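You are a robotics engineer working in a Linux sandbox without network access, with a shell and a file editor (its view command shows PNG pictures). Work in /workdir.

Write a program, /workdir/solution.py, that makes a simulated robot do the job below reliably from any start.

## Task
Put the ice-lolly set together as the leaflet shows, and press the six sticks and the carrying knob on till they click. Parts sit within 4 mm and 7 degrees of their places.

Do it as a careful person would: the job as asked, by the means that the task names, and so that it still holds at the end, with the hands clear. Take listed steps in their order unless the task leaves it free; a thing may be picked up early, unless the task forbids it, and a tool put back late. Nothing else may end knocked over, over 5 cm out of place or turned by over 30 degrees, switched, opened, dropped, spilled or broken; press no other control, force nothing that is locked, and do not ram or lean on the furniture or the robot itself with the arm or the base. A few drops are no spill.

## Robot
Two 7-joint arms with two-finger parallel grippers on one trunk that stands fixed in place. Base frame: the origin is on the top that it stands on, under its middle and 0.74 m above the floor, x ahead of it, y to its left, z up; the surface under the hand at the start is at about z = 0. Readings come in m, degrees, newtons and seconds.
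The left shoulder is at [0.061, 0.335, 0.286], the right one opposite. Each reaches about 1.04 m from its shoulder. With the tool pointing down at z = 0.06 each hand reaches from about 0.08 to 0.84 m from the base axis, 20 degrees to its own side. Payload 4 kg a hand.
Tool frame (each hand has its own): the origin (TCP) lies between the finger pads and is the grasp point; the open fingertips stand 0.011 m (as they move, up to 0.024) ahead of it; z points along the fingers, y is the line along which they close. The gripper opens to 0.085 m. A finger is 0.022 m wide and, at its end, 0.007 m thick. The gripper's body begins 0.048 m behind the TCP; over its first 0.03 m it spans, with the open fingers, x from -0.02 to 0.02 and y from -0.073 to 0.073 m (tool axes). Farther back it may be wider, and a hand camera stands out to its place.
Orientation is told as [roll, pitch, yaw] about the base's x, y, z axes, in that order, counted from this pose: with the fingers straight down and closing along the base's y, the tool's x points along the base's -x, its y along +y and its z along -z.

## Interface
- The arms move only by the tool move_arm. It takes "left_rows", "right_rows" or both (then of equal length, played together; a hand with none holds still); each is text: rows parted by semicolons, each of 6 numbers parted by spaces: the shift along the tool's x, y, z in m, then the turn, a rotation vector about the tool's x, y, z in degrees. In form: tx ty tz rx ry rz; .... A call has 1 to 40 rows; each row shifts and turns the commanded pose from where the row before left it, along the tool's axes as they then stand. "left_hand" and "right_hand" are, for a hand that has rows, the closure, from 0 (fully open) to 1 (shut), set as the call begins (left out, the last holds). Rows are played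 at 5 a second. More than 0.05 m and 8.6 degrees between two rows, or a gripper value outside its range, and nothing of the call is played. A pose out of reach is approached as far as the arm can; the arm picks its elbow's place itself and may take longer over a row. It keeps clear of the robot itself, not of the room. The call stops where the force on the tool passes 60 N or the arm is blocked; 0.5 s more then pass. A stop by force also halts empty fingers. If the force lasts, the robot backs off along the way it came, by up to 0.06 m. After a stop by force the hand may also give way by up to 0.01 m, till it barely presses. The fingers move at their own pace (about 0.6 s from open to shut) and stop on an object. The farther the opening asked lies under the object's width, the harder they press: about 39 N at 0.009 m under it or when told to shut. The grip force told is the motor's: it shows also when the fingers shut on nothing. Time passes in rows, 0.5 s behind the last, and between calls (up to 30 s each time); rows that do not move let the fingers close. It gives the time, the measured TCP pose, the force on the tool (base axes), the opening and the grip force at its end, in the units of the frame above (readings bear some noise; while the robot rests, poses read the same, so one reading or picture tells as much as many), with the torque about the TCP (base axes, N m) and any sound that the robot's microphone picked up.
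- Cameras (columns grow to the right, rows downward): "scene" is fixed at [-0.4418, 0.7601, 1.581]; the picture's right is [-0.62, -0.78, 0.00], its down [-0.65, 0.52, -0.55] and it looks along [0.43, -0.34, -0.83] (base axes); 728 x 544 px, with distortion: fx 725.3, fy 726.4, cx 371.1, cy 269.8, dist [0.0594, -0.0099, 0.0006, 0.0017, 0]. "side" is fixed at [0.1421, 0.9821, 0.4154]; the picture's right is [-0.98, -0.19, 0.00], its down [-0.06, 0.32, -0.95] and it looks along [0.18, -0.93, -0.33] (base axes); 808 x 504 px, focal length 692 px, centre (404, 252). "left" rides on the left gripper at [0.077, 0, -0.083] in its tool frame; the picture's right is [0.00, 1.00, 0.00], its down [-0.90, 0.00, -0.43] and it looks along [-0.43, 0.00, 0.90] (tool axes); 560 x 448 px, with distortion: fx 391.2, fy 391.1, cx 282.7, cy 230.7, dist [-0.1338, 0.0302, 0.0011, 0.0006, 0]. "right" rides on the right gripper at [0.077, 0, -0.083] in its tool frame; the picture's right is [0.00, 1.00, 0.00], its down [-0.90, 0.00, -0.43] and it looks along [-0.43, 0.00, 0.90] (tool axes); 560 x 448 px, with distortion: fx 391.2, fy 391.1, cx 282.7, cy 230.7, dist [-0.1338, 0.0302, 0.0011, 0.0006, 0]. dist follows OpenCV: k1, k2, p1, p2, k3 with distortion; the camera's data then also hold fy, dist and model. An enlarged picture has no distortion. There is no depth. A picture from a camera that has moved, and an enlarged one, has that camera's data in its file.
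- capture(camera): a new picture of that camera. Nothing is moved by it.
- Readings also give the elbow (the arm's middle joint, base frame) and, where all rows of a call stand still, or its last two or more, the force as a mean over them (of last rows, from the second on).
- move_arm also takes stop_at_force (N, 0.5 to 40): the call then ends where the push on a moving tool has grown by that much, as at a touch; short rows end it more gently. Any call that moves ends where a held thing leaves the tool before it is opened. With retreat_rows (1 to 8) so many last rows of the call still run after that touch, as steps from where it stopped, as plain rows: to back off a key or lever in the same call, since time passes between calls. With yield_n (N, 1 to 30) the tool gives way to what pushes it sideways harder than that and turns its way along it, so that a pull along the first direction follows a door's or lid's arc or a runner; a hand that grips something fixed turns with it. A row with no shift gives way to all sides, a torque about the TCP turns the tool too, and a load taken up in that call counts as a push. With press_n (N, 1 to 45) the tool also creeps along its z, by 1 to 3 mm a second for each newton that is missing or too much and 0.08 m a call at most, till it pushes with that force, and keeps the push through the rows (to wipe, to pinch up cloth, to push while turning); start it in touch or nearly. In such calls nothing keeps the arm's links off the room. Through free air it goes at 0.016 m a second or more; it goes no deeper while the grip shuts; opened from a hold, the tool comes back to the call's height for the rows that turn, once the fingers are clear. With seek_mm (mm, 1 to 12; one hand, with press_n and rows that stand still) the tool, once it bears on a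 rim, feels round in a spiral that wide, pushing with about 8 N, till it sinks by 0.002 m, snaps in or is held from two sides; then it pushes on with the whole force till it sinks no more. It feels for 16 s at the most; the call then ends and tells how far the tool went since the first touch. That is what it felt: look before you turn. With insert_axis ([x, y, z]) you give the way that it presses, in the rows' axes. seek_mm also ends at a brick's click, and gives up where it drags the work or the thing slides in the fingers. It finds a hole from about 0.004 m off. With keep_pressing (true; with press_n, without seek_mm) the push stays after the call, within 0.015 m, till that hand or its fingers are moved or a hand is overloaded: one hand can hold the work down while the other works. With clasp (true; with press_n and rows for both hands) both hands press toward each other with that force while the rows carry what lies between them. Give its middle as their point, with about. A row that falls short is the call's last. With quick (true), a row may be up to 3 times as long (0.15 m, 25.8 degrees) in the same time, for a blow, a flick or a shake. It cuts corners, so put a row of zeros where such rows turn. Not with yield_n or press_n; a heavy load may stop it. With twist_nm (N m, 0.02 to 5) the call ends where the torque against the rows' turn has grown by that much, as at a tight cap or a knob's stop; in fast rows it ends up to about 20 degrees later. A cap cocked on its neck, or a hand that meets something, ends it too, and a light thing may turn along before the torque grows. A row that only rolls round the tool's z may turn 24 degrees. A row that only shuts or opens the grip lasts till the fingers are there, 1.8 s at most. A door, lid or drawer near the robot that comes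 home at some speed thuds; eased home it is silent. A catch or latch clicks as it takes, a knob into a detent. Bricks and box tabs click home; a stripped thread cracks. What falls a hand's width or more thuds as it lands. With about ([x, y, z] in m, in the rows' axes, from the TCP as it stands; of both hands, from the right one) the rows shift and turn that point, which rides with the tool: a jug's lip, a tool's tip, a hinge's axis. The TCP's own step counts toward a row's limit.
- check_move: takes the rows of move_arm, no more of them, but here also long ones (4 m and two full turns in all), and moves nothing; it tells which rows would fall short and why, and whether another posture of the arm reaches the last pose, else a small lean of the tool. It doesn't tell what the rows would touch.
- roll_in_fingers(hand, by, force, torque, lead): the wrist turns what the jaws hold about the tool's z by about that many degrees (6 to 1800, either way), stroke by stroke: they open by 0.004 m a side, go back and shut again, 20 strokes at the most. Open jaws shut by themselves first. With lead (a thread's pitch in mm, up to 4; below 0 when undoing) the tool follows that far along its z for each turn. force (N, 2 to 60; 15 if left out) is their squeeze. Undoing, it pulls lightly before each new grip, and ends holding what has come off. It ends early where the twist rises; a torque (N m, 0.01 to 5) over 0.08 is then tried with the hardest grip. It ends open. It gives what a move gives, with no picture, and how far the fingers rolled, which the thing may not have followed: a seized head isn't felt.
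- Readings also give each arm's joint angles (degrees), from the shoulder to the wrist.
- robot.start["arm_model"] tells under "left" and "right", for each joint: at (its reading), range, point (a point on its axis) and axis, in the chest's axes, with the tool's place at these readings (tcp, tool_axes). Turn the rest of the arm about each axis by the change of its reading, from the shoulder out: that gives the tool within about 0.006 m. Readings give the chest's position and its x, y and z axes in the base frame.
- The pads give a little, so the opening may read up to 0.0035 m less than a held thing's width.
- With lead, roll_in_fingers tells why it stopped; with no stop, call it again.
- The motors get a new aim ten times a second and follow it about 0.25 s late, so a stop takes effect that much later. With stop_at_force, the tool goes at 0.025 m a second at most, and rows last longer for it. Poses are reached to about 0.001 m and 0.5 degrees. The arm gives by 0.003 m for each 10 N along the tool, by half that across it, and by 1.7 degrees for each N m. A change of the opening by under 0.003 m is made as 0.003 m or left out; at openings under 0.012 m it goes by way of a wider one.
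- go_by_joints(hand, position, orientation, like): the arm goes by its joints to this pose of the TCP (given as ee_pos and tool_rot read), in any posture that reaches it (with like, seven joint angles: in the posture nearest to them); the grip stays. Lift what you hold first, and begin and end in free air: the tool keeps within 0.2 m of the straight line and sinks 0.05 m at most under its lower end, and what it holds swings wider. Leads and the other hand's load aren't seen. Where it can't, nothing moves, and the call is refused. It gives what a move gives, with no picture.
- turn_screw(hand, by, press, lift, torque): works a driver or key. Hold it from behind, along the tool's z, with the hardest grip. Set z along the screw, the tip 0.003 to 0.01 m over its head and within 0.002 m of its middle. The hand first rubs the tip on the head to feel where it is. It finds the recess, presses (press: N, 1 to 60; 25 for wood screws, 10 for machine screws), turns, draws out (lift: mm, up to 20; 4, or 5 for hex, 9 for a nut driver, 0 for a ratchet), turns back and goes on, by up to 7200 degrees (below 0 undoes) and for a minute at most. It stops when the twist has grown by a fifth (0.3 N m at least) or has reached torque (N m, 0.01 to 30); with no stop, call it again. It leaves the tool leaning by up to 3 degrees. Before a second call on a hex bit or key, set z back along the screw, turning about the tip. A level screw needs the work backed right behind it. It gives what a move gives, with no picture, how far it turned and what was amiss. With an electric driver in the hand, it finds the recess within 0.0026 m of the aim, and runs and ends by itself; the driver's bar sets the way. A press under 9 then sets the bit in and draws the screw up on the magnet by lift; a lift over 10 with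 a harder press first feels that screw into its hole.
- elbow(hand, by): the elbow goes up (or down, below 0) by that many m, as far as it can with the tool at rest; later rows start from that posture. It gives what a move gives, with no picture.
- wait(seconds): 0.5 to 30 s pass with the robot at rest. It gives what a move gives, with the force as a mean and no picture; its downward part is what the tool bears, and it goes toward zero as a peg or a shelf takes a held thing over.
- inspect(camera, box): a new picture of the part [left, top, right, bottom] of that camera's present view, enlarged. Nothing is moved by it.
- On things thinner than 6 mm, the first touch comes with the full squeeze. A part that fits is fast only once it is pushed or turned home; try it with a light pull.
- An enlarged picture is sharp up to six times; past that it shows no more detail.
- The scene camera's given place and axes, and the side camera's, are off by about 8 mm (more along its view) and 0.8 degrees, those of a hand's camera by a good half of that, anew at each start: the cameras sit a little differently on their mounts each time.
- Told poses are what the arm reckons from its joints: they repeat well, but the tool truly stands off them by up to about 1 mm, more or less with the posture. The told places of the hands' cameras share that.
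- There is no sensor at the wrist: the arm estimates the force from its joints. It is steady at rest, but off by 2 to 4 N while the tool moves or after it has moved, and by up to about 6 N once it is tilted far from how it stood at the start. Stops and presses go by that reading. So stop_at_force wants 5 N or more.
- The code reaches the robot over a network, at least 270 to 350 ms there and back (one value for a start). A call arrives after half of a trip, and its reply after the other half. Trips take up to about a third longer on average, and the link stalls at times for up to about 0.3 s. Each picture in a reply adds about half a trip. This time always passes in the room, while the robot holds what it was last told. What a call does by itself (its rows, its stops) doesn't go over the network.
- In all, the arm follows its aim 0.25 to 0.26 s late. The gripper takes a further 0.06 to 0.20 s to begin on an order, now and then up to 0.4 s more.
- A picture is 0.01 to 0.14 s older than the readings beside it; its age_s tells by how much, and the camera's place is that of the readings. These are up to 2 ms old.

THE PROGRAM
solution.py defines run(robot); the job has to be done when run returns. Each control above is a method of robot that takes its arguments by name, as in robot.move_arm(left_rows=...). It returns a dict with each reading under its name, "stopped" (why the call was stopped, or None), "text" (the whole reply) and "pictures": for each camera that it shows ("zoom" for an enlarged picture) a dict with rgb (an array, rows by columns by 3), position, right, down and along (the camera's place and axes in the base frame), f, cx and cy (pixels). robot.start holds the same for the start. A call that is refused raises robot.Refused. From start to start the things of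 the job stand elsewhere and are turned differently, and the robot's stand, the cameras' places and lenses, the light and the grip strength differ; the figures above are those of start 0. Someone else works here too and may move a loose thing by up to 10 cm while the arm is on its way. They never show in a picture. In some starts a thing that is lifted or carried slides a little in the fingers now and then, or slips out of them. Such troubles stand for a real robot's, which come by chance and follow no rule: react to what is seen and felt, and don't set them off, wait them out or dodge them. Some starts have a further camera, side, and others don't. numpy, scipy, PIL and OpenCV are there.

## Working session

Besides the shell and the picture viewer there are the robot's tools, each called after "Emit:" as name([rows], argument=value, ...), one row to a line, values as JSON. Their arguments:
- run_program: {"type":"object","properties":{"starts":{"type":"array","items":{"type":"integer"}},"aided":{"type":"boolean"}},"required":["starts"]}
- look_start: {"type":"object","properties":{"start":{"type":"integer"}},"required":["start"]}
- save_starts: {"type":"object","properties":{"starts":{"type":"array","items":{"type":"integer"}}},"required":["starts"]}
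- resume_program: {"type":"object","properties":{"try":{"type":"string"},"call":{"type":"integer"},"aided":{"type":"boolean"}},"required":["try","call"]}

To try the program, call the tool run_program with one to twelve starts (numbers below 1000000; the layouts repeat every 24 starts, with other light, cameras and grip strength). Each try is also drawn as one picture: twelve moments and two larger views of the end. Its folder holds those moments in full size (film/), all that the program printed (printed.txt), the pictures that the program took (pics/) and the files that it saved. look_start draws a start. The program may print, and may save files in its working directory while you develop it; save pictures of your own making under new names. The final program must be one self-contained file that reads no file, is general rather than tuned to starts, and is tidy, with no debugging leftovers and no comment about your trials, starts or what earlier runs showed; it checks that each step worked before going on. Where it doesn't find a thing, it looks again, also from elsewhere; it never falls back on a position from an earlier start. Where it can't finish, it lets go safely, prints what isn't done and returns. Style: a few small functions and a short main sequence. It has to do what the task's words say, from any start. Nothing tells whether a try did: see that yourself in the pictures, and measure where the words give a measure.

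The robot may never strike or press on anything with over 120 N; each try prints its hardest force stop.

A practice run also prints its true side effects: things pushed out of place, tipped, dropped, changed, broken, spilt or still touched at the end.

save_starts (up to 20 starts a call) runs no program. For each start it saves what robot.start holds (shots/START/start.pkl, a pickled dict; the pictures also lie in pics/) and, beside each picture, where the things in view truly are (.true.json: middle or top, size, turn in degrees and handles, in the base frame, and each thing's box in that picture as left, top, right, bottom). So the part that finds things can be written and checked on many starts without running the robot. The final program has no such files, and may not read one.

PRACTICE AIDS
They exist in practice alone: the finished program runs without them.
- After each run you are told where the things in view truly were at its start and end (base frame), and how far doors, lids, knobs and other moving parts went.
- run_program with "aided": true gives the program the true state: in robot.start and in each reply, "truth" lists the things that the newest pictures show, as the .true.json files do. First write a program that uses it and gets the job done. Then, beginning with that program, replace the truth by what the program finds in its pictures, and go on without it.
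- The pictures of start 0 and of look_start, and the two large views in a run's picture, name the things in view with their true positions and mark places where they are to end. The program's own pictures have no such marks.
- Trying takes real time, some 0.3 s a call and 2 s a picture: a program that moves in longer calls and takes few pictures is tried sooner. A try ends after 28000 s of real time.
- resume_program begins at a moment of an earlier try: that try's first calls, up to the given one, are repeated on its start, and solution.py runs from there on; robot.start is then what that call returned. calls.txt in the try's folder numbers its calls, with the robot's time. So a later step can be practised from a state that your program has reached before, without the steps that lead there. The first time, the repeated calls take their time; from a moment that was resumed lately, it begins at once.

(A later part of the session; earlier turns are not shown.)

```bash
cd /workdir; cat src/e_job.py | head -330
```

```text
# ---------------------------------------------------------------- choosing how to hold a part

# Height on the part's axis, how far the fingertips pass it, width, yaws of the closing line, pitches from the axis.
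# A part held end on can be set in; one held side on can be passed to the other hand; other grips only move it.
END_ON, SIDE_ON, FROM_ABOVE, FROM_BELOW = ([sign * pitch for pitch in pitches for sign in (1, -1)[:1 + (0 < pitch < 180)]]
    for pitches in ((0, 10, 20, 30), (76, 89, 102, 115, 128), range(0, 101, 20), range(80, 181, 20)))
THIN_WAY, WIDE_WAY, ALL_ROUND = (0, 180), (90, 270), range(0, 360, 30)
MOULD_GRIPS = [(81, 5, 26.9, THIN_WAY, END_ON), (81, 5, 49, WIDE_WAY, END_ON)] + [
    (height, 9, width + height * taper, yaws, SIDE_ON)
    for height in (36, 50, 20) for width, taper, yaws in ((33.8, 0.13, WIDE_WAY), (17.8, 0.1, THIN_WAY))] + [
    (78, 7, 26.9, THIN_WAY, FROM_ABOVE), (78, 7, 49, WIDE_WAY, FROM_ABOVE),
    (15, 9, 19.8, THIN_WAY, FROM_BELOW), (15, 9, 36, WIDE_WAY, FROM_BELOW)]
STICK_GRIPS = [(20, 12, 9.4, THIN_WAY, END_ON), (2, 9, 48.5, WIDE_WAY, SIDE_ON)] + [
    (height, 7, 9, WIDE_WAY, SIDE_ON) for height in (-22, -33, -44)] + [
    (22, 7, 9.4, THIN_WAY, FROM_ABOVE), (2, 9, 48.5, WIDE_WAY, FROM_ABOVE), (2, 9, 48.5, WIDE_WAY, FROM_BELOW),
    (-38, 7, 9, WIDE_WAY, FROM_BELOW), (-38, 7, 2.4, THIN_WAY, FROM_BELOW)]
GRIPS = {RACK: [(16, 7.5, 20, [s + t for s in WIDE_WAY for t in (0, 15, -15, 30, -30)], END_ON)],
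         YELLOW_MOULD: MOULD_GRIPS, PINK_MOULD: MOULD_GRIPS, GREEN_STICK: STICK_GRIPS, WHITE_STICK: STICK_GRIPS,
         KNOB: [(52, 8, 28, ALL_ROUND, END_ON), (8, 7, 17.8, ALL_ROUND, SIDE_ON),
                (52, 6, 28, ALL_ROUND, FROM_ABOVE), (8, 7, 17.8, ALL_ROUND, FROM_BELOW)]}
STANDOFF = 85
DETOUR = 40  # the cost of having to put a part down in the open and take it anew


class Grasp:
    """A pose of the tool in a part's frame."""

    def __init__(self, pose, width, depth, cost, pitches=None):
        self.pose, self.width, self.depth, self.cost = pose, width, depth, cost
        self.end_on, self.moving_only = pitches is END_ON, pitches not in (END_ON, SIDE_ON)


def grasps(kind):
    for rank, (height, depth, width, yaws, pitches) in enumerate(GRIPS[kind]):
        for yaw, pitch in product(yaws, pitches):
            reach = depth - (11 * abs(np.sin(np.radians(pitch))) if pitches is END_ON else 0) - fingertip(width)
            pose = frame(z=height, yaw=yaw) @ TOOL_DOWN @ frame(pitch=pitch) @ frame(z=reach)
            yield Grasp(pose, width, depth, 3 * rank + (12 if height < 0 else 0), pitches)
    if kind in STICKS:  # by one end of the lid, which gets a stick out from beside a wall
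        for face, end, lean, turn in product(THIN_WAY, (1, -1), (0, 15, 30), THIN_WAY):
            pose = frame(yaw=face) @ frame(24 * end, 0, -0.6, roll=90, yaw=-lean * end)
            yield Grasp(pose @ frame(z=-fingertip(8.8), yaw=turn), 8.8, 6, 5)


def skewed(grasp):
    """Grasps a little askew of that one; they get a part out of a corner, but are good for no more."""
    touch = frame(z=fingertip(grasp.width) - grasp.depth)
    for roll, yaw in list(product((0, 15, -15), repeat=2))[1:]:
        yield Grasp(grasp.pose @ touch @ frame(roll=roll, yaw=yaw) @ inv(touch), grasp.width,
                    grasp.depth - grasp.width * abs(roll) / 115, grasp.cost + (abs(roll) + abs(yaw)) / 2)


def backed(pose, distance):
    return pose @ frame(z=-distance)


def upright(part):
    return part.pose[2, 2] > 0.75


def strain(arm, *poses):
    """How awkward the poses are for the arm; infinite if it cannot take them."""
    if not arm.reaches(*poses):
        return np.inf
    joints = np.array([arm.joints_for(pose) for pose in poses])
    near_limit = np.clip(15 - np.minimum(joints - JOINT_LOW, JOINT_HIGH - joints)[:, 3:], 0, None)
    return near_limit.max() / 3 + (abs(joints[:, [0, 1, 4, 6]]).max(0) / [25, 35, 45, 60]) ** 2 @ np.ones(4)


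def crowding(arm, poses, opening, obstacles, least):
    """How tight it is for the arm at those poses; infinite if it has less than the least room."""
    space = 14
    for pose in poses:
        space = clearance(arm.bodies(pose, opening), obstacles, space)
        if space < least:
            return np.inf
    return (14 - space) ** 2 / 5 + 8 * max(0, 4 - space)


def cheapest(options, extra, best=(np.inf, None)):
    """The option of least cost, where each comes with a cost so far and the rest is dear to work out."""
    for cost, *option in sorted(options, key=lambda each: each[0]):
        if cost >= best[0]:
            break
        best = min(best, (cost + extra(*option), option), key=lambda each: each[0])
    return best


def surroundings(cell, arm, without=None):
    """What the arm has to keep clear of while the other one is at home."""
    other = cell.partner(arm)
    return cell.room + cell.things(without) + other.bodies(other.home)


def plan_setting(cell, arm, seat, tool, width):
    """The cost and the pose for setting a part in its seat, given the tool's pose in the part's frame."""
    goals = [cell.stand.pose @ seat.pose @ frame(yaw=yaw) for yaw in (ALL_ROUND if seat.kind is KNOB else THIN_WAY)]
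    options = [(strain(arm, goal @ tool, goal @ frame(z=HOVER[seat.kind]) @ tool), goal) for goal in goals]
    obstacles = surroundings(cell, arm)
    cost, goal = cheapest(options, lambda goal: crowding(arm, [goal @ tool], width + 4, obstacles, 0) / 3)
    return cost, goal and goal[0]


def gripping_pose(cell, part, grasp):
    """The tool's pose for the grasp, drawn back so that the fingers stay off whatever the part lies on."""
    pose = part.pose @ grasp.pose
    fingers = [Body(finger_shape(round(grasp.width)), pose)]
    space = clearance(fingers, cell.things(part), min(2, lowest(fingers) - lowest([part]).clip(0, 2)))
    return backed(pose, (2 - space) / max(0.1, -pose[2, 2]))


def plan_picking(cell, parts, seat=None):
    """The cost of the best way to take one of the parts, for a seat or just to move it, and that way."""
    def options(choices, gaps):
        for part, grasp in choices:
            if (part.pose @ grasp.pose)[2, 2] < -0.7:
                pose = gripping_pose(cell, part, grasp)
                drawn = norm(step_between(part.pose @ grasp.pose, pose)[:3])
                cost = grasp.cost + 120 * (1 + pose[2, 2]) + 2 * drawn + cell.misgiving(pose)
                cost += DETOUR if seat and grasp.moving_only else 0
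                for arm, gap in product(cell.arms, gaps) if drawn < grasp.depth - 2 else ():
                    yield (cost + strain(arm, pose, backed(pose, STANDOFF)) + 10 * (gap < 14),
                           part, arm, grasp, grasp.width + gap, pose)

    def extra(part, arm, grasp, opening, pose):
        cost = crowding(arm, [backed(pose, way) for way in (0, 30, STANDOFF)], opening, surroundings(cell, arm, part), 1)
        if cost < np.inf and seat and grasp.end_on:
            cost += min(DETOUR, plan_setting(cell, arm, seat, grasp.pose, grasp.width)[0])
        return cost

    square = [(part, grasp) for part in parts for grasp in grasps(part.kind)]
    best = cheapest(options(square, (14, 8)), extra)
    if best[0] > 2 * DETOUR:
        best = cheapest(options([(part, each) for part, grasp in square for each in skewed(grasp)], [14]), extra, best)
    return best


def plan_lifting(cell, arm):
    """Poses that lift the held part: along its axis out of a hole, or with a step aside from under something."""
    def way(aside, full_at=12):
        return [frame(*aside * min(1, height / full_at), height) @ arm.pose for height in (6, 12, 30, 50, 75)]

    def space(aside):
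        return min(clearance(arm.bodies(pose)[:2] + arm.load(pose), cell.things(), 4) for pose in way(aside)[1:])

    axis = arm.load()[0].pose[:3, 2]
    if 0.5 < abs(axis[2]) < 0.99 and clearance(arm.load(), cell.things(), 0) < -3:
        return way(50 * axis[:2] / axis[2], 50)
    steps = [] if upright(arm.load()[0]) else [frame(yaw=yaw)[:2, 0] * far for far in (10, 25) for yaw in ALL_ROUND]
    return way(max([np.zeros(2)] + steps, key=lambda aside: space(aside) - norm(aside) / 10))


def plan_handover(cell, giver, seat):
    """The giver's pose and the taker's grasp for passing a part from hand to hand."""
    taker, options = cell.partner(giver), []
    takes = [grasp for grasp in grasps(seat.kind) if grasp.end_on and grasp.pose[2, 2] < -0.99
             and clearance(giver.bodies()[:2], taker.bodies(giver.load()[0].pose @ grasp.pose, grasp.width + 14)[:2], 3) == 3]
    takes = [(grasp, plan_setting(cell, taker, seat, grasp.pose, grasp.width)[0]) for grasp in takes]
    for x, inward, lean, yaw in product((250, 320), (0, 20), (40, 55), ALL_ROUND):
        part = frame(x, -10, 225) @ frame(pitch=inward) @ frame(roll=lean * giver.outward) @ frame(yaw=yaw)
        offer = part @ inv(giver.held.pose)
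        cost = (x - 250) / 20 + strain(giver, offer, backed(offer, 60))
        options += [(cost + later + grasp.cost + strain(taker, part @ grasp.pose, backed(part @ grasp.pose, STANDOFF)),
                     offer, part @ grasp.pose, grasp) for grasp, later in takes if cost < np.inf]

    def extra(offer, take, grasp):
        around = cell.room + cell.things()
        return (crowding(giver, [offer], giver.opening + 14, around, 10)
                + crowding(taker, [take, backed(take, STANDOFF)], grasp.width + 14, around + giver.bodies(offer), 3))

    cost, choice = cheapest(options, extra)
    if cost == np.inf:
        raise BadHold(f'the {seat.kind.name} cannot be passed to the other hand as it is held')
    return choice[0], choice[2]


def laying_pose(arm):
    """The tool's pose, no more than slightly tilted, that has the held part on the table as near a rest as can be."""
    kind = arm.held.kind
    rests = [(order / 10, rest @ frame(yaw=yaw) @ inv(arm.held.pose)) for order, rest in enumerate(kind.rests)
             for yaw in (range(0, 360, 15) if kind is KNOB else THIN_WAY)]
    tool = min(rests, key=lambda each: each[0] + each[1][2, 2])[1]
    excess = max(0, np.degrees(np.arccos(-tool[2, 2].clip(-1, 1))) - 40)
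    tool = motion([0, 0, 0, *excess * unit(np.cross(tool[:3, 2], (0, 0, -1)))]) @ tool
    return frame(*-arm.load(tool)[0].centre[:2], -lowest(arm.load(tool) + arm.bodies(tool)[:1])) @ tool


def plan_putting_down(cell, arm):
    """The tool's pose for laying the held part on an open piece of the table, or else where it came from."""
    tool = laying_pose(arm)
    obstacles = surroundings(cell, arm)
    spots = np.array(list(product(range(170, 580, 40), range(-430, 580, 40), [15])))
    space = np.min([body.distance(spots) for body in obstacles], 0) - arm.held.shape.radius
    poses = [(frame(*spot[:2], yaw=yaw) @ tool, max(0, 70 - free)) for spot, free in zip(spots, space)
             for yaw in range(0, 360, 45) if free > -arm.held.shape.radius / 3]
    options = [(cramped + strain(arm, pose, frame(z=60) @ pose) + norm(pose[:3, 3] - arm.pose[:3, 3]) / 40
                + cell.misgiving(pose), pose)
               for pose, cramped in poses]
    cost, choice = cheapest(options, lambda pose: crowding(arm, [pose], arm.opening + 14, obstacles, 3)
                            if clearance(arm.load(pose), obstacles, 5) == 5 else np.inf)
    pose = choice[0] if choice else cell.source @ inv(arm.held.pose)
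    if not arm.reaches(pose):
        raise Setback(f'there is no room to put the {arm.held.kind.name} down')
    return pose


# ---------------------------------------------------------------- the steps of the job

HOVER = {RACK: 30, YELLOW_MOULD: 85, PINK_MOULD: 85, GREEN_STICK: 66, WHITE_STICK: 66, KNOB: 28}
CLICKING = STICKS + (KNOB,)


def seats():
    """The parts in the leaflet's order, with their poses on the stand, whose y points away from the robot."""
    rows = (YELLOW_MOULD, 40, 20), (PINK_MOULD, -40, 20), (GREEN_STICK, 40, 106), (WHITE_STICK, -40, 106)
    places = [(kind, frame(x, y, z)) for kind, y, z in rows for x in (0, -66, 66)]
    return [Body(kind.shape, pose, kind) for kind, pose in [(RACK, frame(z=84))] + places + [(KNOB, frame(z=110))]]


def close_in(arm, part, pose, width, opening):
    """Bring the open fingers round the part and shut them; if that fails, draw back."""
    start = arm.pose
    arm.slide(backed(pose, 35), opening)
    if arm.feel(pose) or not arm.grip(part, width):
        arm.open_to(opening)
        arm.slide(start)
        raise Setback(f'the {arm.side} hand did not get hold of the {part.kind.name}')


def candidates(cell, kind):
    """The loose parts of the kind, or only those that are in the way on the rack."""
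    if cell.missing(kind):
        cell.survey()
    parts = [part for part in cell.loose if part.kind is kind]
    if not parts:
        raise Setback(f'no {kind.name} was found')
    return [part for part in parts if cell.built and clearance([part], cell.assembly()[1:], 3) < 3] or parts


def look_closely(cell, arm, part):
    """Bring a loose part's pose up to date before the fingers go for it; gives it as it is now."""
    views = [arm.capture()]
    cell.loose.remove(part)
    expected, near = refit(part, views, cell.things(), CLOSE_UP), [(at - 70, at + 70) for at in part.centre[:2]]
    fits = filter(None, [expected] + resting_fits(part.kind, views, cell.things(), 1, part.kind.rests, near))
    seen = max(fits, key=lambda each: merit(each, views, cell.things()) + 0.06 * (each is expected), default=None)
    if not seen or support(seen, views, cell.things()) < LIKELY:
        raise Setback(f'the {part.kind.name} is not where it was')
    cell.loose.append(facing(seen, part))
    return cell.loose[-1]


def pick_up(cell, parts, seat=None):
    """Take one of the parts, for a seat or just to move it; gives the arm that holds it."""
    for arm in cell.arms:
        if arm.held:
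            put_down(cell, arm)
    cost, choice = plan_picking(cell, parts, seat)
    if cost == np.inf:
        cell.loose = [part for part in cell.loose if part not in parts]
        raise Setback(f'no {parts[0].kind.name} can be taken hold of')
    part, arm, grasp, opening, pose = choice
    cell.partner(arm).go_home()
    cell.tried.append(pose)
    arm.travel(backed(pose, STANDOFF), opening + 25)
    part = look_closely(cell, arm, part)
    planned, pose = pose, gripping_pose(cell, part, grasp)
    if not alike(pose, planned, 15, 15) or not arm.reaches(pose) or crowding(
            arm, [pose], opening, surroundings(cell, arm, part), -1) == np.inf:
        raise Setback(f'the {part.kind.name} lies otherwise than it seemed')
    close_in(arm, part, pose, grasp.width, opening)
    cell.loose.remove(part)
    cell.source = part.pose
    arm.follow(plan_lifting(cell, arm))
    if seat and grasp.moving_only:
        raise BadHold(f'the {part.kind.name} has to be laid down in the open first')
    return arm


def put_down(cell, arm):
    """Lay the held part on an open piece of the table."""
    pose = plan_putting_down(cell, arm)
    cell.partner(arm).go_home()
    cell.tried.append(pose)
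    arm.travel(frame(z=35) @ pose)
    arm.feel(frame(z=-1) @ pose)
    cell.loose += arm.load(pose)
    arm.withdraw(14)


def make_room(cell):
    """Move lying parts into the open that would be hard to get at once the set stands."""
    later = copy(cell)
    later.loose = []
    for part in [part for part in cell.loose if not upright(part)]:
        later.built = [seat for seat in seats() if part.kind in STICKS or seat.kind not in CLICKING]
        if plan_picking(later, [part], seats()[0])[0] > plan_picking(cell, [part])[0] + DETOUR:
            put_down(cell, pick_up(cell, [part]))


def swung_fit(part, views, others, arm):
    """The held part as it hangs after a wide swing between the fingertips, or None."""
    pivot = arm.pose @ frame(z=fingertip(arm.opening) - 4)
    fits = [refit(part.at(pivot @ frame(pitch=swing) @ inv(pivot) @ part.pose), views, others, IN_HAND, pivot)
            for swing in (-80, -55, -30, 30, 55, 80)]
    fits = [each for each in fits if each and support(each, views, others) > 1.4 * LIKELY]
    return max(fits, key=lambda each: merit(each, views, others), default=None)


def check_hold(cell, arm, views):
    """Measure how the part sits in the fingers; in doubt, a picture by the free hand is added to a single one."""
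    part, pivot = arm.load()[0], arm.pose @ frame(z=12)
    seen = refit(part, views, cell.things(), IN_HAND, pivot)
    if len(views) == 1 and (cell.wary or not seen or not alike(seen.pose, part.pose, 7, 5)):
        views += cell.look_across(arm)
        seen = refit(part, views, cell.things(), IN_HAND, pivot)
    seen = seen or swung_fit(part, views, cell.things(), arm) or part  # unseen, it is left to the touch
    arm.held = seen.at(inv(arm.pose) @ seen.pose)
    if not alike(seen.pose, part.pose, 20, 12):
        raise Setback(f'the {part.kind.name} has slid in the {arm.side} hand')


def hand_over(cell, giver, seat):
    """Pass a part that is held from the side to the other hand, which takes it by its top; gives that arm."""
    taker = cell.partner(giver)
    offer, grasp = plan_handover(cell, giver, seat)
    giver.travel(offer)
    taker.travel(backed(giver.load()[0].pose @ grasp.pose, STANDOFF), grasp.width + 40)
    views = [taker.capture(), giver.capture()]
    check_hold(cell, giver, views)
```

```bash
cd /workdir; tail -n +330 src/e_job.py; cat dev/q2.py
```

```text
    check_hold(cell, giver, views)
    part = fit(giver.load()[0], views[:1], [], OFFERED, (2, 1.2, 0.8))
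    close_in(taker, part, part.pose @ grasp.pose, grasp.width, grasp.width + 14)
    giver.withdraw(18)
    giver.go_home()
    return taker


def check_stand(cell, arm):
    """Look with the free hand whether the stand is still in its place, since the rack hides it from the other."""
    view = cell.look(arm, cell.stand.pose[:3, 3] + (0, 70 * arm.outward, 20), 340, 180 + 70 * arm.outward, 5)
    seen = refit(cell.stand, [view], cell.things(cell.stand) + cell.partner(arm).load(), ASSEMBLY_SLACK)
    arm.go_home()
    if not seen or not alike(seen.pose, cell.stand.pose, 4, 2):
        raise Moved('the stand is not where it was')


def target(cell, seat, views):
    """Where the part has to go; a stick goes by its own mould, which has some play in the rack."""
    if cell.built and not (cell.locate_assembly(views[:1]) or cell.locate_assembly(views)):
        raise Moved('the rack is not where it was')
    goal = cell.stand.pose @ seat.pose
    for mould in cell.assembly() if seat.kind in STICKS else ():
        if norm(apply(mould.pose, (0, 0, 86)) - goal[:3, 3]) < 5:
            others = [body for body in cell.things() if not np.allclose(body.pose, mould.pose)] + views[0].arm.load()
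            goal = fit(mould, views[:1], others, IN_SLOT, (2, 1.5, 1, 0.8)).pose @ frame(z=86)
    return goal


def line_up(cell, arm, seat):
    """Bring the held part right over its seat; gives the pose that it has to go down to."""
    cost, goal = plan_setting(cell, arm, seat, inv(arm.held.pose), arm.opening)
    if cost == np.inf:
        raise BadHold(f'the {seat.kind.name} cannot be set in as it is held')
    turn, hover = inv(cell.stand.pose @ seat.pose) @ goal, frame(z=HOVER[seat.kind])
    cell.partner(arm).go_home()
    arm.travel(goal @ hover @ inv(arm.held.pose))
    if seat.kind is RACK and not cell.wary:
        check_stand(cell, cell.partner(arm))
    for _ in range(3):
        views = [arm.capture()]
        check_hold(cell, arm, views)
        goal = target(cell, seat, views) @ turn
        settled = alike(goal @ hover, arm.load()[0].pose, 2.5, 2.5)
        arm.slide(goal @ hover @ inv(arm.held.pose), stride=10)
        if settled:
            break
    return goal


def lower(arm, goal, short):
    """Lower the held part to the goal, nudging it where it catches; tells whether it got near enough."""
    for tries, nudge in enumerate(((0, 0), (0, 0), (0, 1.8), (0, -1.8), (1.8, 0), (-1.8, 0))):
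        if tries > 1:
            arm.slide(goal @ frame(*nudge, height + 3) @ inv(arm.held.pose))
        arm.feel(goal @ frame(*nudge, 0.5) @ inv(arm.held.pose))
        height = step_between(goal, arm.load()[0].pose)[2]
        if height < short:
            return True
    return False


def click_home(cell, arm, clicks):
    """Press the held part down till it has clicked since that count; tells whether it did."""
    for force in 32, 44:
        if cell.clicks == clicks:
            arm.press(force)
    return cell.clicks > clicks


def set_in(cell, arm, seat):
    """Lower the held part into its seat, press it till it clicks if it has to, and let go."""
    goal = line_up(cell, arm, seat)
    above, clicks, clicking = arm.pose, cell.clicks, seat.kind in CLICKING
    if not lower(arm, goal, 8 if clicking else 3) or clicking and not click_home(cell, arm, clicks):
        arm.slide(above)
        raise Setback(f'the {seat.kind.name} did not go home in its seat')
    arm.let_go(7)
    cell.built.append(seat)
    arm.slide(frame(z=35) @ arm.pose)
    arm.slide(backed(frame(z=20) @ arm.pose, 30), arm.opening + 35)


def confirm(cell, seat):
    """Make sure that the part last set in is seen in its seat; if it is not, it counts as loose again."""
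    arm, views = min(cell.arms, key=lambda arm: norm(arm.pose[:3, 3] - cell.stand.centre)), []
    for yaw in None, 150, 210:
        views.append(cell.look(arm, cell.assembly()[-1].centre, 260, yaw, 15) if yaw else arm.capture())
        located = seat.kind is RACK or cell.locate_assembly(views)
        *others, expected = cell.fixtures + cell.loose + cell.assembly()
        seen = refit(expected, views, others, CLOSE_UP)
        if located and seen and alike(seen.pose, expected.pose, 3.5, 5):
            return
    if not located:
        raise Moved('the rack is not where it was')
    cell.built.remove(seat)
    cell.loose += [seen] if seen else []
    raise Setback(f'the {seat.kind.name} does not sit in its place')


def fill(cell, seat):
    """Bring one part into its seat."""
    if seat not in cell.built:
        holders = [arm for arm in cell.arms if arm.held and arm.held.kind is seat.kind]
        arm = holders[0] if holders else pick_up(cell, candidates(cell, seat.kind), seat)
        set_in(cell, arm if arm.held.pose[2, 2] < -0.7 else hand_over(cell, arm, seat), seat)
    confirm(cell, seat)
    cell.tried, cell.lost_at, cell.wary = [], [], False


def recover(cell, keep):
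    """After a setback: note what the hands still hold, and send free ones home; a part may be kept in the hand."""
    cell.call('wait', seconds=0.5)
    cell.wary = True
    for arm in cell.arms:
        if arm.held and arm.opening < 1:
            below = arm.load()[0].centre
            cell.lost_at, arm.held = [np.r_[below[:2], min(below[2], 50)]], None
    if all(arm.held for arm in cell.arms):
        max(cell.arms, key=lambda arm: arm.held.pose[2, 2]).withdraw(18)
    for arm in sorted(cell.arms, key=lambda arm: arm.held is not None):
        if not arm.held:
            arm.go_home()
        elif not keep:
            put_down(cell, arm)


def persist(cell, step, *arguments, tries=14):
    """Do a step, trying again after setbacks; tells whether it was done."""
    setback = None
    for attempt in range(tries):
        try:
            if setback:
                recover(cell, keep=attempt % 3 and not isinstance(setback, BadHold))
            if isinstance(setback, Moved):
                cell.search_assembly()
            step(cell, *arguments)
            return True
        except Setback as latest:
            print(setback := latest)
    return False


def leave_off(cell):
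    """Have the hands empty and clear; a part that cannot be taken to an open place is set down where it is."""
    if not persist(cell, recover, False, tries=3):
        for arm in cell.arms:
            if arm.held:
                arm.feel(frame(z=-lowest(arm.load())) @ arm.pose)
                arm.withdraw(14)


def get_ready(cell):
    """Bring the arms into their working posture and get to know the table."""
    right, left = cell.arms
    left.slide(frame(*(330, 510, 270) - left.pose[:3, 3]) @ left.pose)
    for arm, y in (left, 510), (right, -380):
        arm.swing(frame(330, y, 270, yaw=180) @ TOOL_DOWN)
    cell.explore()


def run(robot):
    cell, todo = Cell(robot), seats()
    if persist(cell, get_ready, tries=6):
        persist(cell, make_room, tries=3)
        while todo and persist(cell, fill, todo[0]):
            todo.pop(0)
    persist(cell, leave_off, tries=1)
    print('Not done: ' + ', '.join(seat.kind.name for seat in todo) if todo else 'The set is put together.')
from f1 import *
import re
n=0;ims=[];lab=[]
for d in sorted(glob.glob('runs/01[%s]_*'%sys.argv[1])):
    run,s=int(d[5:8]),int(d.split('start')[1]); L=open(d+'/log.txt').read().splitlines(); wait=None
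    for l in L:
        m=re.search(r"plan_picking .*?s \('\d+', '(.*?)', '(.*?)'",l)
        if m: wait=m
        m=re.search(r"refit (.*) v(\d+) sup (\S+) (NONE|d)",l)
        if m and wait:
            if m[1]==wait[1]:
                c,vs,T=scene(run,s,[int(m[2])]); p=np.array(wait[2].split(),float); part=min(c.loose,key=lambda b:norm(b.pose[:3,3]-p[:3])); 
                c.loose.remove(part); o=c.things(); t=time.process_time()
                ex=refit(part,vs,o,CLOSE_UP); near=[(a-70,a+70) for a in part.centre[:2]]
                fits=[f for f in [ex]+resting_fits(part.kind,vs,o,1,part.kind.rests,near) if f]
                seen=max(fits,key=lambda e:merit(e,vs,o)+.06*(e is ex),default=None); n+=1
                if ex and seen is not ex and support(ex,vs,o)>=.48:
                    print(run,s,m[2],part.kind.name,'%.2f -> %.2f'%(merit(ex,vs,o),merit(seen,vs,o)),step_between(ex.pose,seen.pose).round(),'%.1fs'%(time.process_time()-t),flush=True)
            wait=None
print(n)
```

```bash
cd /workdir; cat src/c_arm.py src/d_cell.py
```

```text
# ---------------------------------------------------------------- arms

UPPER_ARM, FOREARM, WRIST = 420.8, 314.4, 309.5
FULL_OPENING = 85.3
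TOOL_DOWN = np.diag([-1.0, 1, -1, 1])
CAMERA_IN_TOOL = frame(77, 0, -83, pitch=-25.5) @ frame(yaw=90)
JOINT_SIGNS = {'left': [-1, 1, 1, 1, 1, 1, 1], 'right': [1, 1, -1, 1, -1, 1, -1]}
JOINT_LOW, JOINT_HIGH = [-100, -60, -1, 15, -95, 18, -160], [100, 110, 1, 141, 95, 112, 160]
PARKED = np.array([0, -28, 0, 85, 0, 82, 0])  # high up and drawn back, out of the other arm's way
LIMBS = [Shape([loft([circle(r, z, count=8) for r, z in ((44, -50), (62, -15), (radius, length + 45))])], 25)
         for length, radius in ((UPPER_ARM, 62), (FOREARM, 48))]
WRIST_SHAPE = Shape([loft([circle(r, z, count=8) for r, z in ((49, -355), (49, -200), (40, -140), (40, -95))]),
                     box((30, 84), (-42, 42), (-170, -140)), box((-56, -30), (-24, 24), (-119, -80)),
                     prism([(38, -126), (74, -115), (100, -102), (90, -80), (62, -94), (38, -114)], 14)], 8)


def fingertip(opening):
    """How far the fingertips stand ahead of the TCP."""
    return np.sqrt(57.5 ** 2 - (opening / 2 - 5.5) ** 2) - 33


@lru_cache(None)
def finger_shape(opening):
    tip, half = fingertip(opening), opening / 2
    link = [(8, -92), (62 + half / 4, -92), (66 + half / 4, -75), (half + 33, tip - 42), (half + 15, tip - 34),
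            (half, tip - 37), (8, -48)]
    parts = [box((-15, 15), (-9, 9), (-92, -48))]
    for side in (1, -1):
        parts += [box((-11, 11), (side * half, side * (half + 7)), (tip - 38, tip)),
                  box((-9, 9), (side * (half + 7), side * (half + 14)), (tip - 37, tip - 6)),
                  prism(link, 19, frame(yaw=90 * side))]
    return Shape(parts, 4)


def pointing(start, end):
    """A pose at start whose z axis runs to end."""
    x, y, z = end - start
    return frame(*start, pitch=np.degrees(np.arctan2(np.hypot(x, y), z)), yaw=np.degrees(np.arctan2(y, x)))


def straight(start, end, stride=48, turn=8.3):
    """Poses along a straight line, near enough to each other to be rows."""
    step = step_between(start, end)
    count = int(max(norm(step[:3]) / stride, norm(step[3:]) / turn)) + 1
    return [start @ motion(step * (i + 1) / count) for i in range(count)]


class Arm:
    """One arm with its gripper and camera. All its moves keep the elbow up and the wrist bent."""

    def __init__(self, cell, side):
        self.cell, self.side = cell, side
        self.outward = 1 if side == 'left' else -1
        self.shoulder = np.array([60, 330 * self.outward, 285.7])
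        self.home = self.links_at(PARKED)[2]
        self.camera_error = np.eye(4)
        self.surveys = 0
        self.held = None  # the part in the fingers, with its pose in the tool's frame

    def read(self, name):
        return np.array(self.cell.reply[f'{self.side}_{name}'], float)

    @property
    def pose(self):
        return frame(*self.read('ee_pos') * 1000, *self.read('tool_rot')) @ TOOL_DOWN

    @property
    def opening(self):
        return float(self.read('width')) * 1000

    def joints_for(self, pose):
        """The joint angles that put the tool there, whether or not they are in range."""
        x, y, z = apply(pose, (0, 0, -WRIST)) - self.shoulder
        span = np.clip(norm([x, y, z]), UPPER_ARM - FOREARM + 1, UPPER_ARM + FOREARM - 1)
        bend = np.arccos((span ** 2 - UPPER_ARM ** 2 - FOREARM ** 2) / (2 * UPPER_ARM * FOREARM))
        lean = np.arctan2(np.hypot(x, y), z) - np.arcsin(FOREARM * np.sin(bend) / span)
        swing, lean, bend = np.degrees([np.arctan2(y, x), lean, bend])
        wrist = inv(frame(pitch=lean + bend, yaw=swing)) @ pose @ frame(yaw=180)
        return np.r_[swing, lean, 0, bend, Rotation.from_matrix(wrist[:3, :3]).as_euler('ZYZ', degrees=True)]

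    def links_at(self, joints):
        """The poses of the upper arm, the forearm and the tool."""
        upper = frame(*self.shoulder, pitch=joints[1], yaw=joints[0])
        fore = upper @ frame(z=UPPER_ARM, pitch=joints[3])
        hand = fore @ frame(z=FOREARM, pitch=joints[5], yaw=joints[4])
        return upper, fore, hand @ frame(z=WRIST, yaw=joints[6] + 180)

    def reaches(self, *poses):
        return all(np.all((JOINT_LOW < joints) & (joints < JOINT_HIGH)) for joints in map(self.joints_for, poses))

    def bodies(self, pose=None, opening=None):
        """The arm's bodies as they stand, or as they would with the tool at that pose."""
        if pose is None:
            pose, elbow = self.pose, self.read('elbow') * 1000
        else:
            elbow = self.links_at(self.joints_for(pose))[1][:3, 3]
        return [Body(finger_shape(round(min(FULL_OPENING, opening or self.opening))), pose),
                Body(WRIST_SHAPE, pose), Body(LIMBS[0], pointing(self.shoulder, elbow)),
                Body(LIMBS[1], pointing(elbow, apply(pose, (0, 0, -WRIST))))]

    def load(self, pose=None):
        """The held part, if any, where it is with the tool at that pose."""
        return [self.held.at((self.pose if pose is None else pose) @ self.held.pose)] if self.held else []

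    def play(self, poses, opening=None, **options):
        """Take the tool through these poses; gives the reason if it was stopped."""
        rows = [step_between(a, b) / [1000, 1000, 1000, 1, 1, 1] for a, b in zip([self.pose] + poses, poses)]
        if opening is not None:
            options[f'{self.side}_hand'] = float(np.clip((FULL_OPENING - opening) / 86, 0, 1))
        for first in range(0, len(rows), 40):
            options[f'{self.side}_rows'] = ';'.join(' '.join(f'{value:.5f}' for value in row)
                                                    for row in rows[first:first + 40])
            if stopped := self.cell.call('move_arm', **options)['stopped']:
                return stopped

    def follow(self, poses, opening=None):
        """A move through free air."""
        if stopped := self.play(poses, opening):
            raise Setback(f'the {self.side} arm was stopped: {stopped}')

    def slide(self, goal, opening=None, stride=30):
        self.follow(straight(self.pose, goal, stride), opening)

    def feel(self, goal):
        """Go slowly towards the pose; tells whether a touch ended the move."""
        return self.play(straight(self.pose, goal), stop_at_force=9)

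    def press(self, force):
        """Push straight down with that force."""
        self.play([self.pose] * 12, press_n=force, insert_axis=(-self.pose[2, :3]).tolist())

    def swing(self, pose):
        """Go to the pose by the joints, which also brings the elbow to where it is reckoned with; or else by rows."""
        rotation = Rotation.from_matrix((pose @ TOOL_DOWN)[:3, :3])
        try:
            stopped = self.cell.call('go_by_joints', hand=self.side, position=(pose[:3, 3] / 1000).tolist(),
                                     orientation=rotation.as_euler('xyz', degrees=True).tolist(),
                                     like=(self.joints_for(pose) * JOINT_SIGNS[self.side]).tolist())['stopped']
        except Refusal:
            stopped = self.play(self.sweep([self.pose, pose], 2))
        if stopped:
            raise Setback(f'the {self.side} arm was stopped: {stopped}')

    def sweep(self, stops, stride):
        """Poses through the stops, with the joints turning evenly and none by more than the stride at a time."""
        joints = [self.joints_for(stop) for stop in stops]
        return [self.links_at(each)[2] for first, last in zip(joints, joints[1:])
                for each in np.linspace(first, last, int(abs(last - first).max() / stride) + 2)[1:]]

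    def routes(self, start, goal, opening):
        """Stops for the swing between a lift from the start and a descent to the goal; low and direct ones first."""
        def raised(pose, floor):
            lift = max(0, floor - lowest(self.bodies(pose, opening)[:2] + self.load(pose)))
            inward = unit((self.shoulder - pose[:3, 3])[:2])
            poses = [frame(*inward * share * lift, lift) @ pose for share in (0, 0.5, 1)]
            return next(filter(self.reaches, poses), poses[0])

        if norm(step_between(start, goal)) < 50:
            yield [start, goal]
        halfway = self.links_at((self.joints_for(start) + self.joints_for(goal)) / 2)[2]
        places = sorted(product((190, 270, 350, 440), np.arange(-150, 451, 150) * self.outward),
                        key=lambda place: norm(place - halfway[:2, 3]))
        detours = [[frame(*(place - pose[:2, 3])) @ pose] for place in places for pose in (halfway, start, goal)]
        for vias, floor in product([[]] + detours, (115, 150, 185, 220)):
            stops = [raised(stop, floor) for stop in (start, *vias, goal)]
            if self.reaches(*stops[np.allclose(stops[0], start):]):
                yield stops

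    def plan_travel(self, goal, opening):
        """The first route that keeps well clear of everything, or else the one that keeps clearest."""
        start, obstacles = self.pose, self.cell.obstacles(self)

        def room(pose):
            bodies = self.bodies(pose, opening) + self.load(pose)
            return min(clearance(bodies, obstacles, 25), lowest(bodies))

        def checks(stops):
            """Poses along the route, each with the room that is wanted there: less near ends that are tight."""
            ends, swing = [(stop[:3, 3], room(stop) - 2) for stop in (stops[0], stops[-1])], self.sweep(stops, 3)
            for pose in swing[4::8] + swing:
                yield pose, min(22, *(there + norm(pose[:3, 3] - end) / 8 for end, there in ends))
            for end, above in (start, stops[0]), (goal, stops[-1]):
                yield from product(straight(end, above, 20), [min(7, room(end) - 2)])

        def lack(stops, bound):
            worst = 0
            for pose, wanted in checks(stops):
                space = room(pose)
                worst = max(worst, wanted - space + 3 * max(0, min(7, wanted) - space))
                if worst >= bound or space < min(2, wanted):
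                    return np.inf
            return worst

        best = np.inf, None
        for number, stops in enumerate(self.routes(start, goal, opening)):
            if number / 15 >= best[0]:
                break
            best = min(best, (number / 15 + lack(stops, best[0]), stops), key=lambda option: option[0])
        if not best[1]:
            raise Setback(f'the {self.side} arm has no clear way')
        return best[1]

    def travel(self, goal, opening=None):
        """Go to a pose by a clear way."""
        stops = self.plan_travel(goal, max(self.opening, opening or 0))
        if not alike(self.pose, stops[0], 1, 1):
            self.slide(stops[0])
        for pose in self.sweep(stops, 50):
            self.swing(pose)
        self.slide(goal, opening)

    def open_to(self, opening):
        self.play([self.pose], opening)

    def let_go(self, gap):
        self.held = None
        self.open_to(self.opening + gap)

    def withdraw(self, gap):
        """Let go and draw the hand back along its fingers."""
        self.let_go(gap)
        self.slide(self.pose @ frame(z=-70))

    def grip(self, body, width):
        """Shut the fingers on a part of that width; tells whether they found it."""
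        self.open_to(0)
        if max(1, width - 6.5) < self.opening < width + 3:
            self.held = body.at(inv(self.pose) @ body.pose)
        return self.held is not None

    def go_home(self):
        if not alike(self.pose, self.home, 5, 5):
            self.travel(self.home)

    def capture(self):
        return View(self.cell.robot.capture(camera=self.side)['pictures'][self.side], self)


# ---------------------------------------------------------------- the table and what is on it

PART_COUNTS = {RACK: 1, YELLOW_MOULD: 3, PINK_MOULD: 3, KNOB: 1, GREEN_STICK: 3, WHITE_STICK: 3}
# Places on the table to look at, with the hand's yaw and outward tilt.
SURVEY = {'left': [((480, 420), 180, 20), ((240, 450), 190, 0), ((200, 190), 150, 0), ((480, 170), 170, 20)],
          'right': [((480, -330), 180, 20), ((230, -350), 180, 0), ((200, -90), 210, 0), ((480, -80), 190, 20)]}


def viewpoint(point, distance, yaw, tilt):
    """The tool pose from which the camera has the point in the middle of its picture."""
    pose = frame(yaw=yaw) @ TOOL_DOWN @ frame(pitch=tilt)
    return frame(*(point - apply(pose @ CAMERA_IN_TOOL, (0, 0, distance)))) @ pose


def room(front, right):
    """The walls, the cabinet on the front wall, the robot's mast and the feet of its arms."""
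    walls = [box((front, front + 99), (-700, 800), (0, 999)), box((-400, 800), (right - 99, right), (0, 999)),
             box((front - 230, front), (-700, 800), (680, 999))]
    robot = [box((-150, 75), (-32, 32), (70, 106)), box((-250, 22), (-25, 25), (106, 999))] + [
        loft([circle(50, z, at, 12) for z in (0, top)]) for at, top in (((0, 0), 75), ((60, 330), 180), ((60, -330), 180))]
    return [Body(Shape([part], spacing)) for parts, spacing in ((walls, 60), (robot, 15)) for part in parts]


class Cell:
    """The robot and what it knows of its table."""

    def __init__(self, robot):
        self.robot, self.reply = robot, robot.start
        self.arms = [Arm(self, 'right'), Arm(self, 'left')]
        self.room = room(640, -475)
        self.stand = None
        self.fixtures = []  # the leaflet, the blocks, the board under the rack
        self.loose = []     # parts that wait on the table
        self.built = []     # parts in their places, with their poses in the stand's frame
        self.tried = []     # poses of the tool at which the present part was taken or laid down
        self.source = None  # the pose from which the present part was taken
        self.lost_at = []   # where a part that slipped out was last held
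        self.wary = False   # whether the present part has met with a setback
        self.clicks = 0

    def call(self, name, **arguments):
        try:
            self.reply = getattr(self.robot, name)(**arguments)
        except self.robot.Refused as refusal:
            raise Refusal(f'{name} was refused: {refusal}') from refusal
        if 'left the tool' in (self.reply['stopped'] or ''):
            raise Setback('a part slipped out of the fingers')
        self.clicks += any(sound in self.reply['text'] for sound in ('snap', 'click'))
        return self.reply

    def partner(self, arm):
        return self.arms[arm is self.arms[0]]

    def assembly(self):
        return [self.stand] + [part.at(self.stand.pose @ part.pose) for part in self.built] if self.stand else []

    def things(self, without=None):
        return [body for body in self.assembly() + self.fixtures + self.loose if body is not without]

    def obstacles(self, arm):
        other = self.partner(arm)
        return self.room + self.things() + other.bodies() + ([] if arm.held else other.load())

    def misgiving(self, pose):
        """The cost of trying a pose of the tool once more."""
        return 40 * sum(norm(pose[:3, 3] - other[:3, 3]) < 15 and alike(pose, other, 15, 10) for other in self.tried)

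    def look(self, arm, point, distance, yaw, tilt):
        arm.travel(viewpoint(np.array(point), distance, yaw, tilt), None if arm.held else FULL_OPENING)
        return arm.capture()

    def survey_with(self, arm):
        """Pictures of the arm's half of the table, each time from somewhat other places."""
        shift, turn, steeper = [((0, 0), 0, 0), ((-20, 45), 20, 8), ((20, -12), -20, 4)][arm.surveys % 3]
        arm.surveys += 1
        return [self.look(arm, (*np.add(point, shift), 0), 385, yaw + turn, min(22, tilt + steeper))
                for point, yaw, tilt in SURVEY[arm.side]]

    def look_from(self, arm, point, yaw, tilt, space):
        """A picture of the point from as near as leaves the arm that much space, in a list; or else an empty list."""
        for distance in 250, 310, 370:
            pose = viewpoint(point, distance, yaw, tilt)
            if arm.reaches(pose) and clearance(arm.bodies(pose, FULL_OPENING), self.obstacles(arm), space) == space:
                return [self.look(arm, point, distance, yaw, tilt)]
        return []

    def look_round(self, point):
        """Close pictures of a place from as many sides as an arm can get to."""
        arm = self.arms[int(point[1] > 0)]
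        turn = 15 * ((arm.surveys - 1) % 3 - 1)
        self.partner(arm).go_home()
        return [view for yaw, tilt in ((50, 0), (115, 0), (180, 20), (245, 0), (310, 0))
                for view in self.look_from(arm, point, yaw + turn, tilt, 20)]

    def look_across(self, holder):
        """A picture of a held part from the side, taken by the free hand, in a list; or else an empty list."""
        arm, views = self.partner(holder), []
        for tilt, turn in product((-25, -10), (110, 70, 90)):
            views = views or self.look_from(arm, holder.load()[0].centre, 180 + turn * arm.outward, tilt, 30)
        arm.go_home()
        return views

    def calibrate(self, arm, views):
        """Find the stand, and from pictures all round it the true place of the arm's camera."""
        rough = [fit(guess, [view], [], LEVEL, (10, 6, 4)) for view in views[2:]
                 for guess in resting_guesses(STAND, np.eye(4), [view], [], TABLE, 1)]
        if not rough:
            raise Setback('the stand is not in sight')
        centre = max(rough, key=lambda body: max(support(body, [view], []) for view in views)).pose[:3, 3]
        close = [self.look(arm, centre + (0, 0, 40), 310, 180 + turn * arm.outward, tilt)
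                 for turn, tilt in ((0, 18), (55, 5), (-45, -5), (-100, 10))]
        starts = resting_guesses(STAND, np.eye(4), close[:1], [], TABLE, 1)
        for guess in starts:
            self.stand = fit(guess, views + close, [], LEVEL, (14, 14, 10, 10, 7, 5, 3, 2, 1.5, 1.5, 1), calibrate=True)
        if not starts or min(support(self.stand, [view], []) for view in close) < 0.8 * LIKELY:
            arm.camera_error = np.eye(4)
            raise Setback(f'the {arm.side} camera could not be calibrated')
        if self.stand.pose[0, 1] < 0:
            self.stand = self.stand.at(self.stand.pose @ frame(yaw=180))

    def explore(self):
        """Calibrate both cameras, then find the room, the fixtures and the parts."""
        views = []
        for arm in self.arms:
            views += self.survey_with(arm)
            self.calibrate(arm, views[-4:])
            arm.go_home()
        x, y = self.stand.pose[:2, 3]
        self.fixtures, self.loose = [], []
        for kind, region in ((LEAFLET, ((x + 90, x + 240), (y - 120, y + 120))), (STICK_BLOCK, TABLE), (MOULD_BLOCK, TABLE)):
            found = find(kind, views, self.things(), kind.rests, region)
            if not found:
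                raise Setback(f'the {kind.name} was not found')
            self.fixtures.append(found)
        self.room = room(table_edge(views, self.things(), 0, np.arange(600, 780), (-450, 600)) + 2,
                         table_edge(views, self.things(), 1, np.arange(-660, -480), (100, 620)) - 5)
        for kind, count in PART_COUNTS.items():
            self.loose += best_of(resting_fits(kind, views, self.things(), count, kind.rests), views, self.things(), count)
        self.fixtures += [Body(Shape([box((-120, 120), (-62, 62), (-rack.pose[2, 3], -2))], 4), rack.pose)
                          for rack in self.loose if rack.kind is RACK and rack.pose[2, 3] > 5]

    def survey(self):
        """Look over the whole table again."""
        views = []
        for arm in self.arms:
            self.partner(arm).go_home()
            views += self.survey_with(arm)
        self.locate_assembly(views, search=True)
        self.fixtures = [self.relocate(body, views) if body.kind else body for body in self.fixtures]
        self.loose = [found for part in self.loose if (found := refit(part, views, self.things(part), RESTING))]
        for kind in filter(self.missing, PART_COUNTS):
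            hints = [part.centre for part in self.search(kind, views)]
            for hint in hints + [place for place in self.lost_at if all(norm(place - hint) > 90 for hint in hints)]:
                views += self.look_round(hint)
            self.loose += self.search(kind, views)

    def relocate(self, fixture, views):
        """The fixture where it is seen now, or else where it was."""
        others = self.things(fixture)
        return refit(fixture, views, others, LEVEL) or find(fixture.kind, views, self.assembly(), fixture.kind.rests) or fixture

    def search_assembly(self):
        """Look for the stand with a free hand."""
        arm = min(self.arms, key=lambda arm: arm.held is not None)
        self.partner(arm).go_home()
        self.locate_assembly(self.survey_with(arm), search=True)

    def search(self, kind, views):
        """The missing parts of the kind, wherever they have fallen, be it into the rack."""
        others, count = self.things(), self.missing(kind)
        slots = [Body(kind.shape, self.stand.pose @ frame(*slot, 20), kind) for slot in SLOTS if kind in MOULDS and self.built]
        fits = [fit(slot, views, others, IN_SLOT, (2, 1.5, 1)) for slot in slots]
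        fits += resting_fits(kind, views, others, count, kind.rests) + fallen_fits(kind, views, others, count)
        return best_of(fits, views, others, count)

    def missing(self, kind):
        known = self.loose + self.built + [arm.held for arm in self.arms if arm.held]
        return PART_COUNTS[kind] - sum(part.kind is kind for part in known)

    def locate_assembly(self, views, search=False):
        """Bring the assembly's pose up to date, by the rack once that is on; tells whether it was seen."""
        bodies = self.assembly()
        anchor = bodies[min(1, len(self.built))]
        others = [body for body in bodies if body is not anchor] + self.fixtures + self.loose
        others += [body for arm in self.arms for body in arm.load()]
        found = refit(anchor, views, others, ASSEMBLY_SLACK)
        if not found and search:
            found = find(anchor.kind, views, self.fixtures, [frame(z=anchor.pose[2, 3])])
        if found:
            self.stand = self.stand.at(facing(found, anchor).pose @ inv(anchor.pose) @ self.stand.pose)
        return found is not None
```

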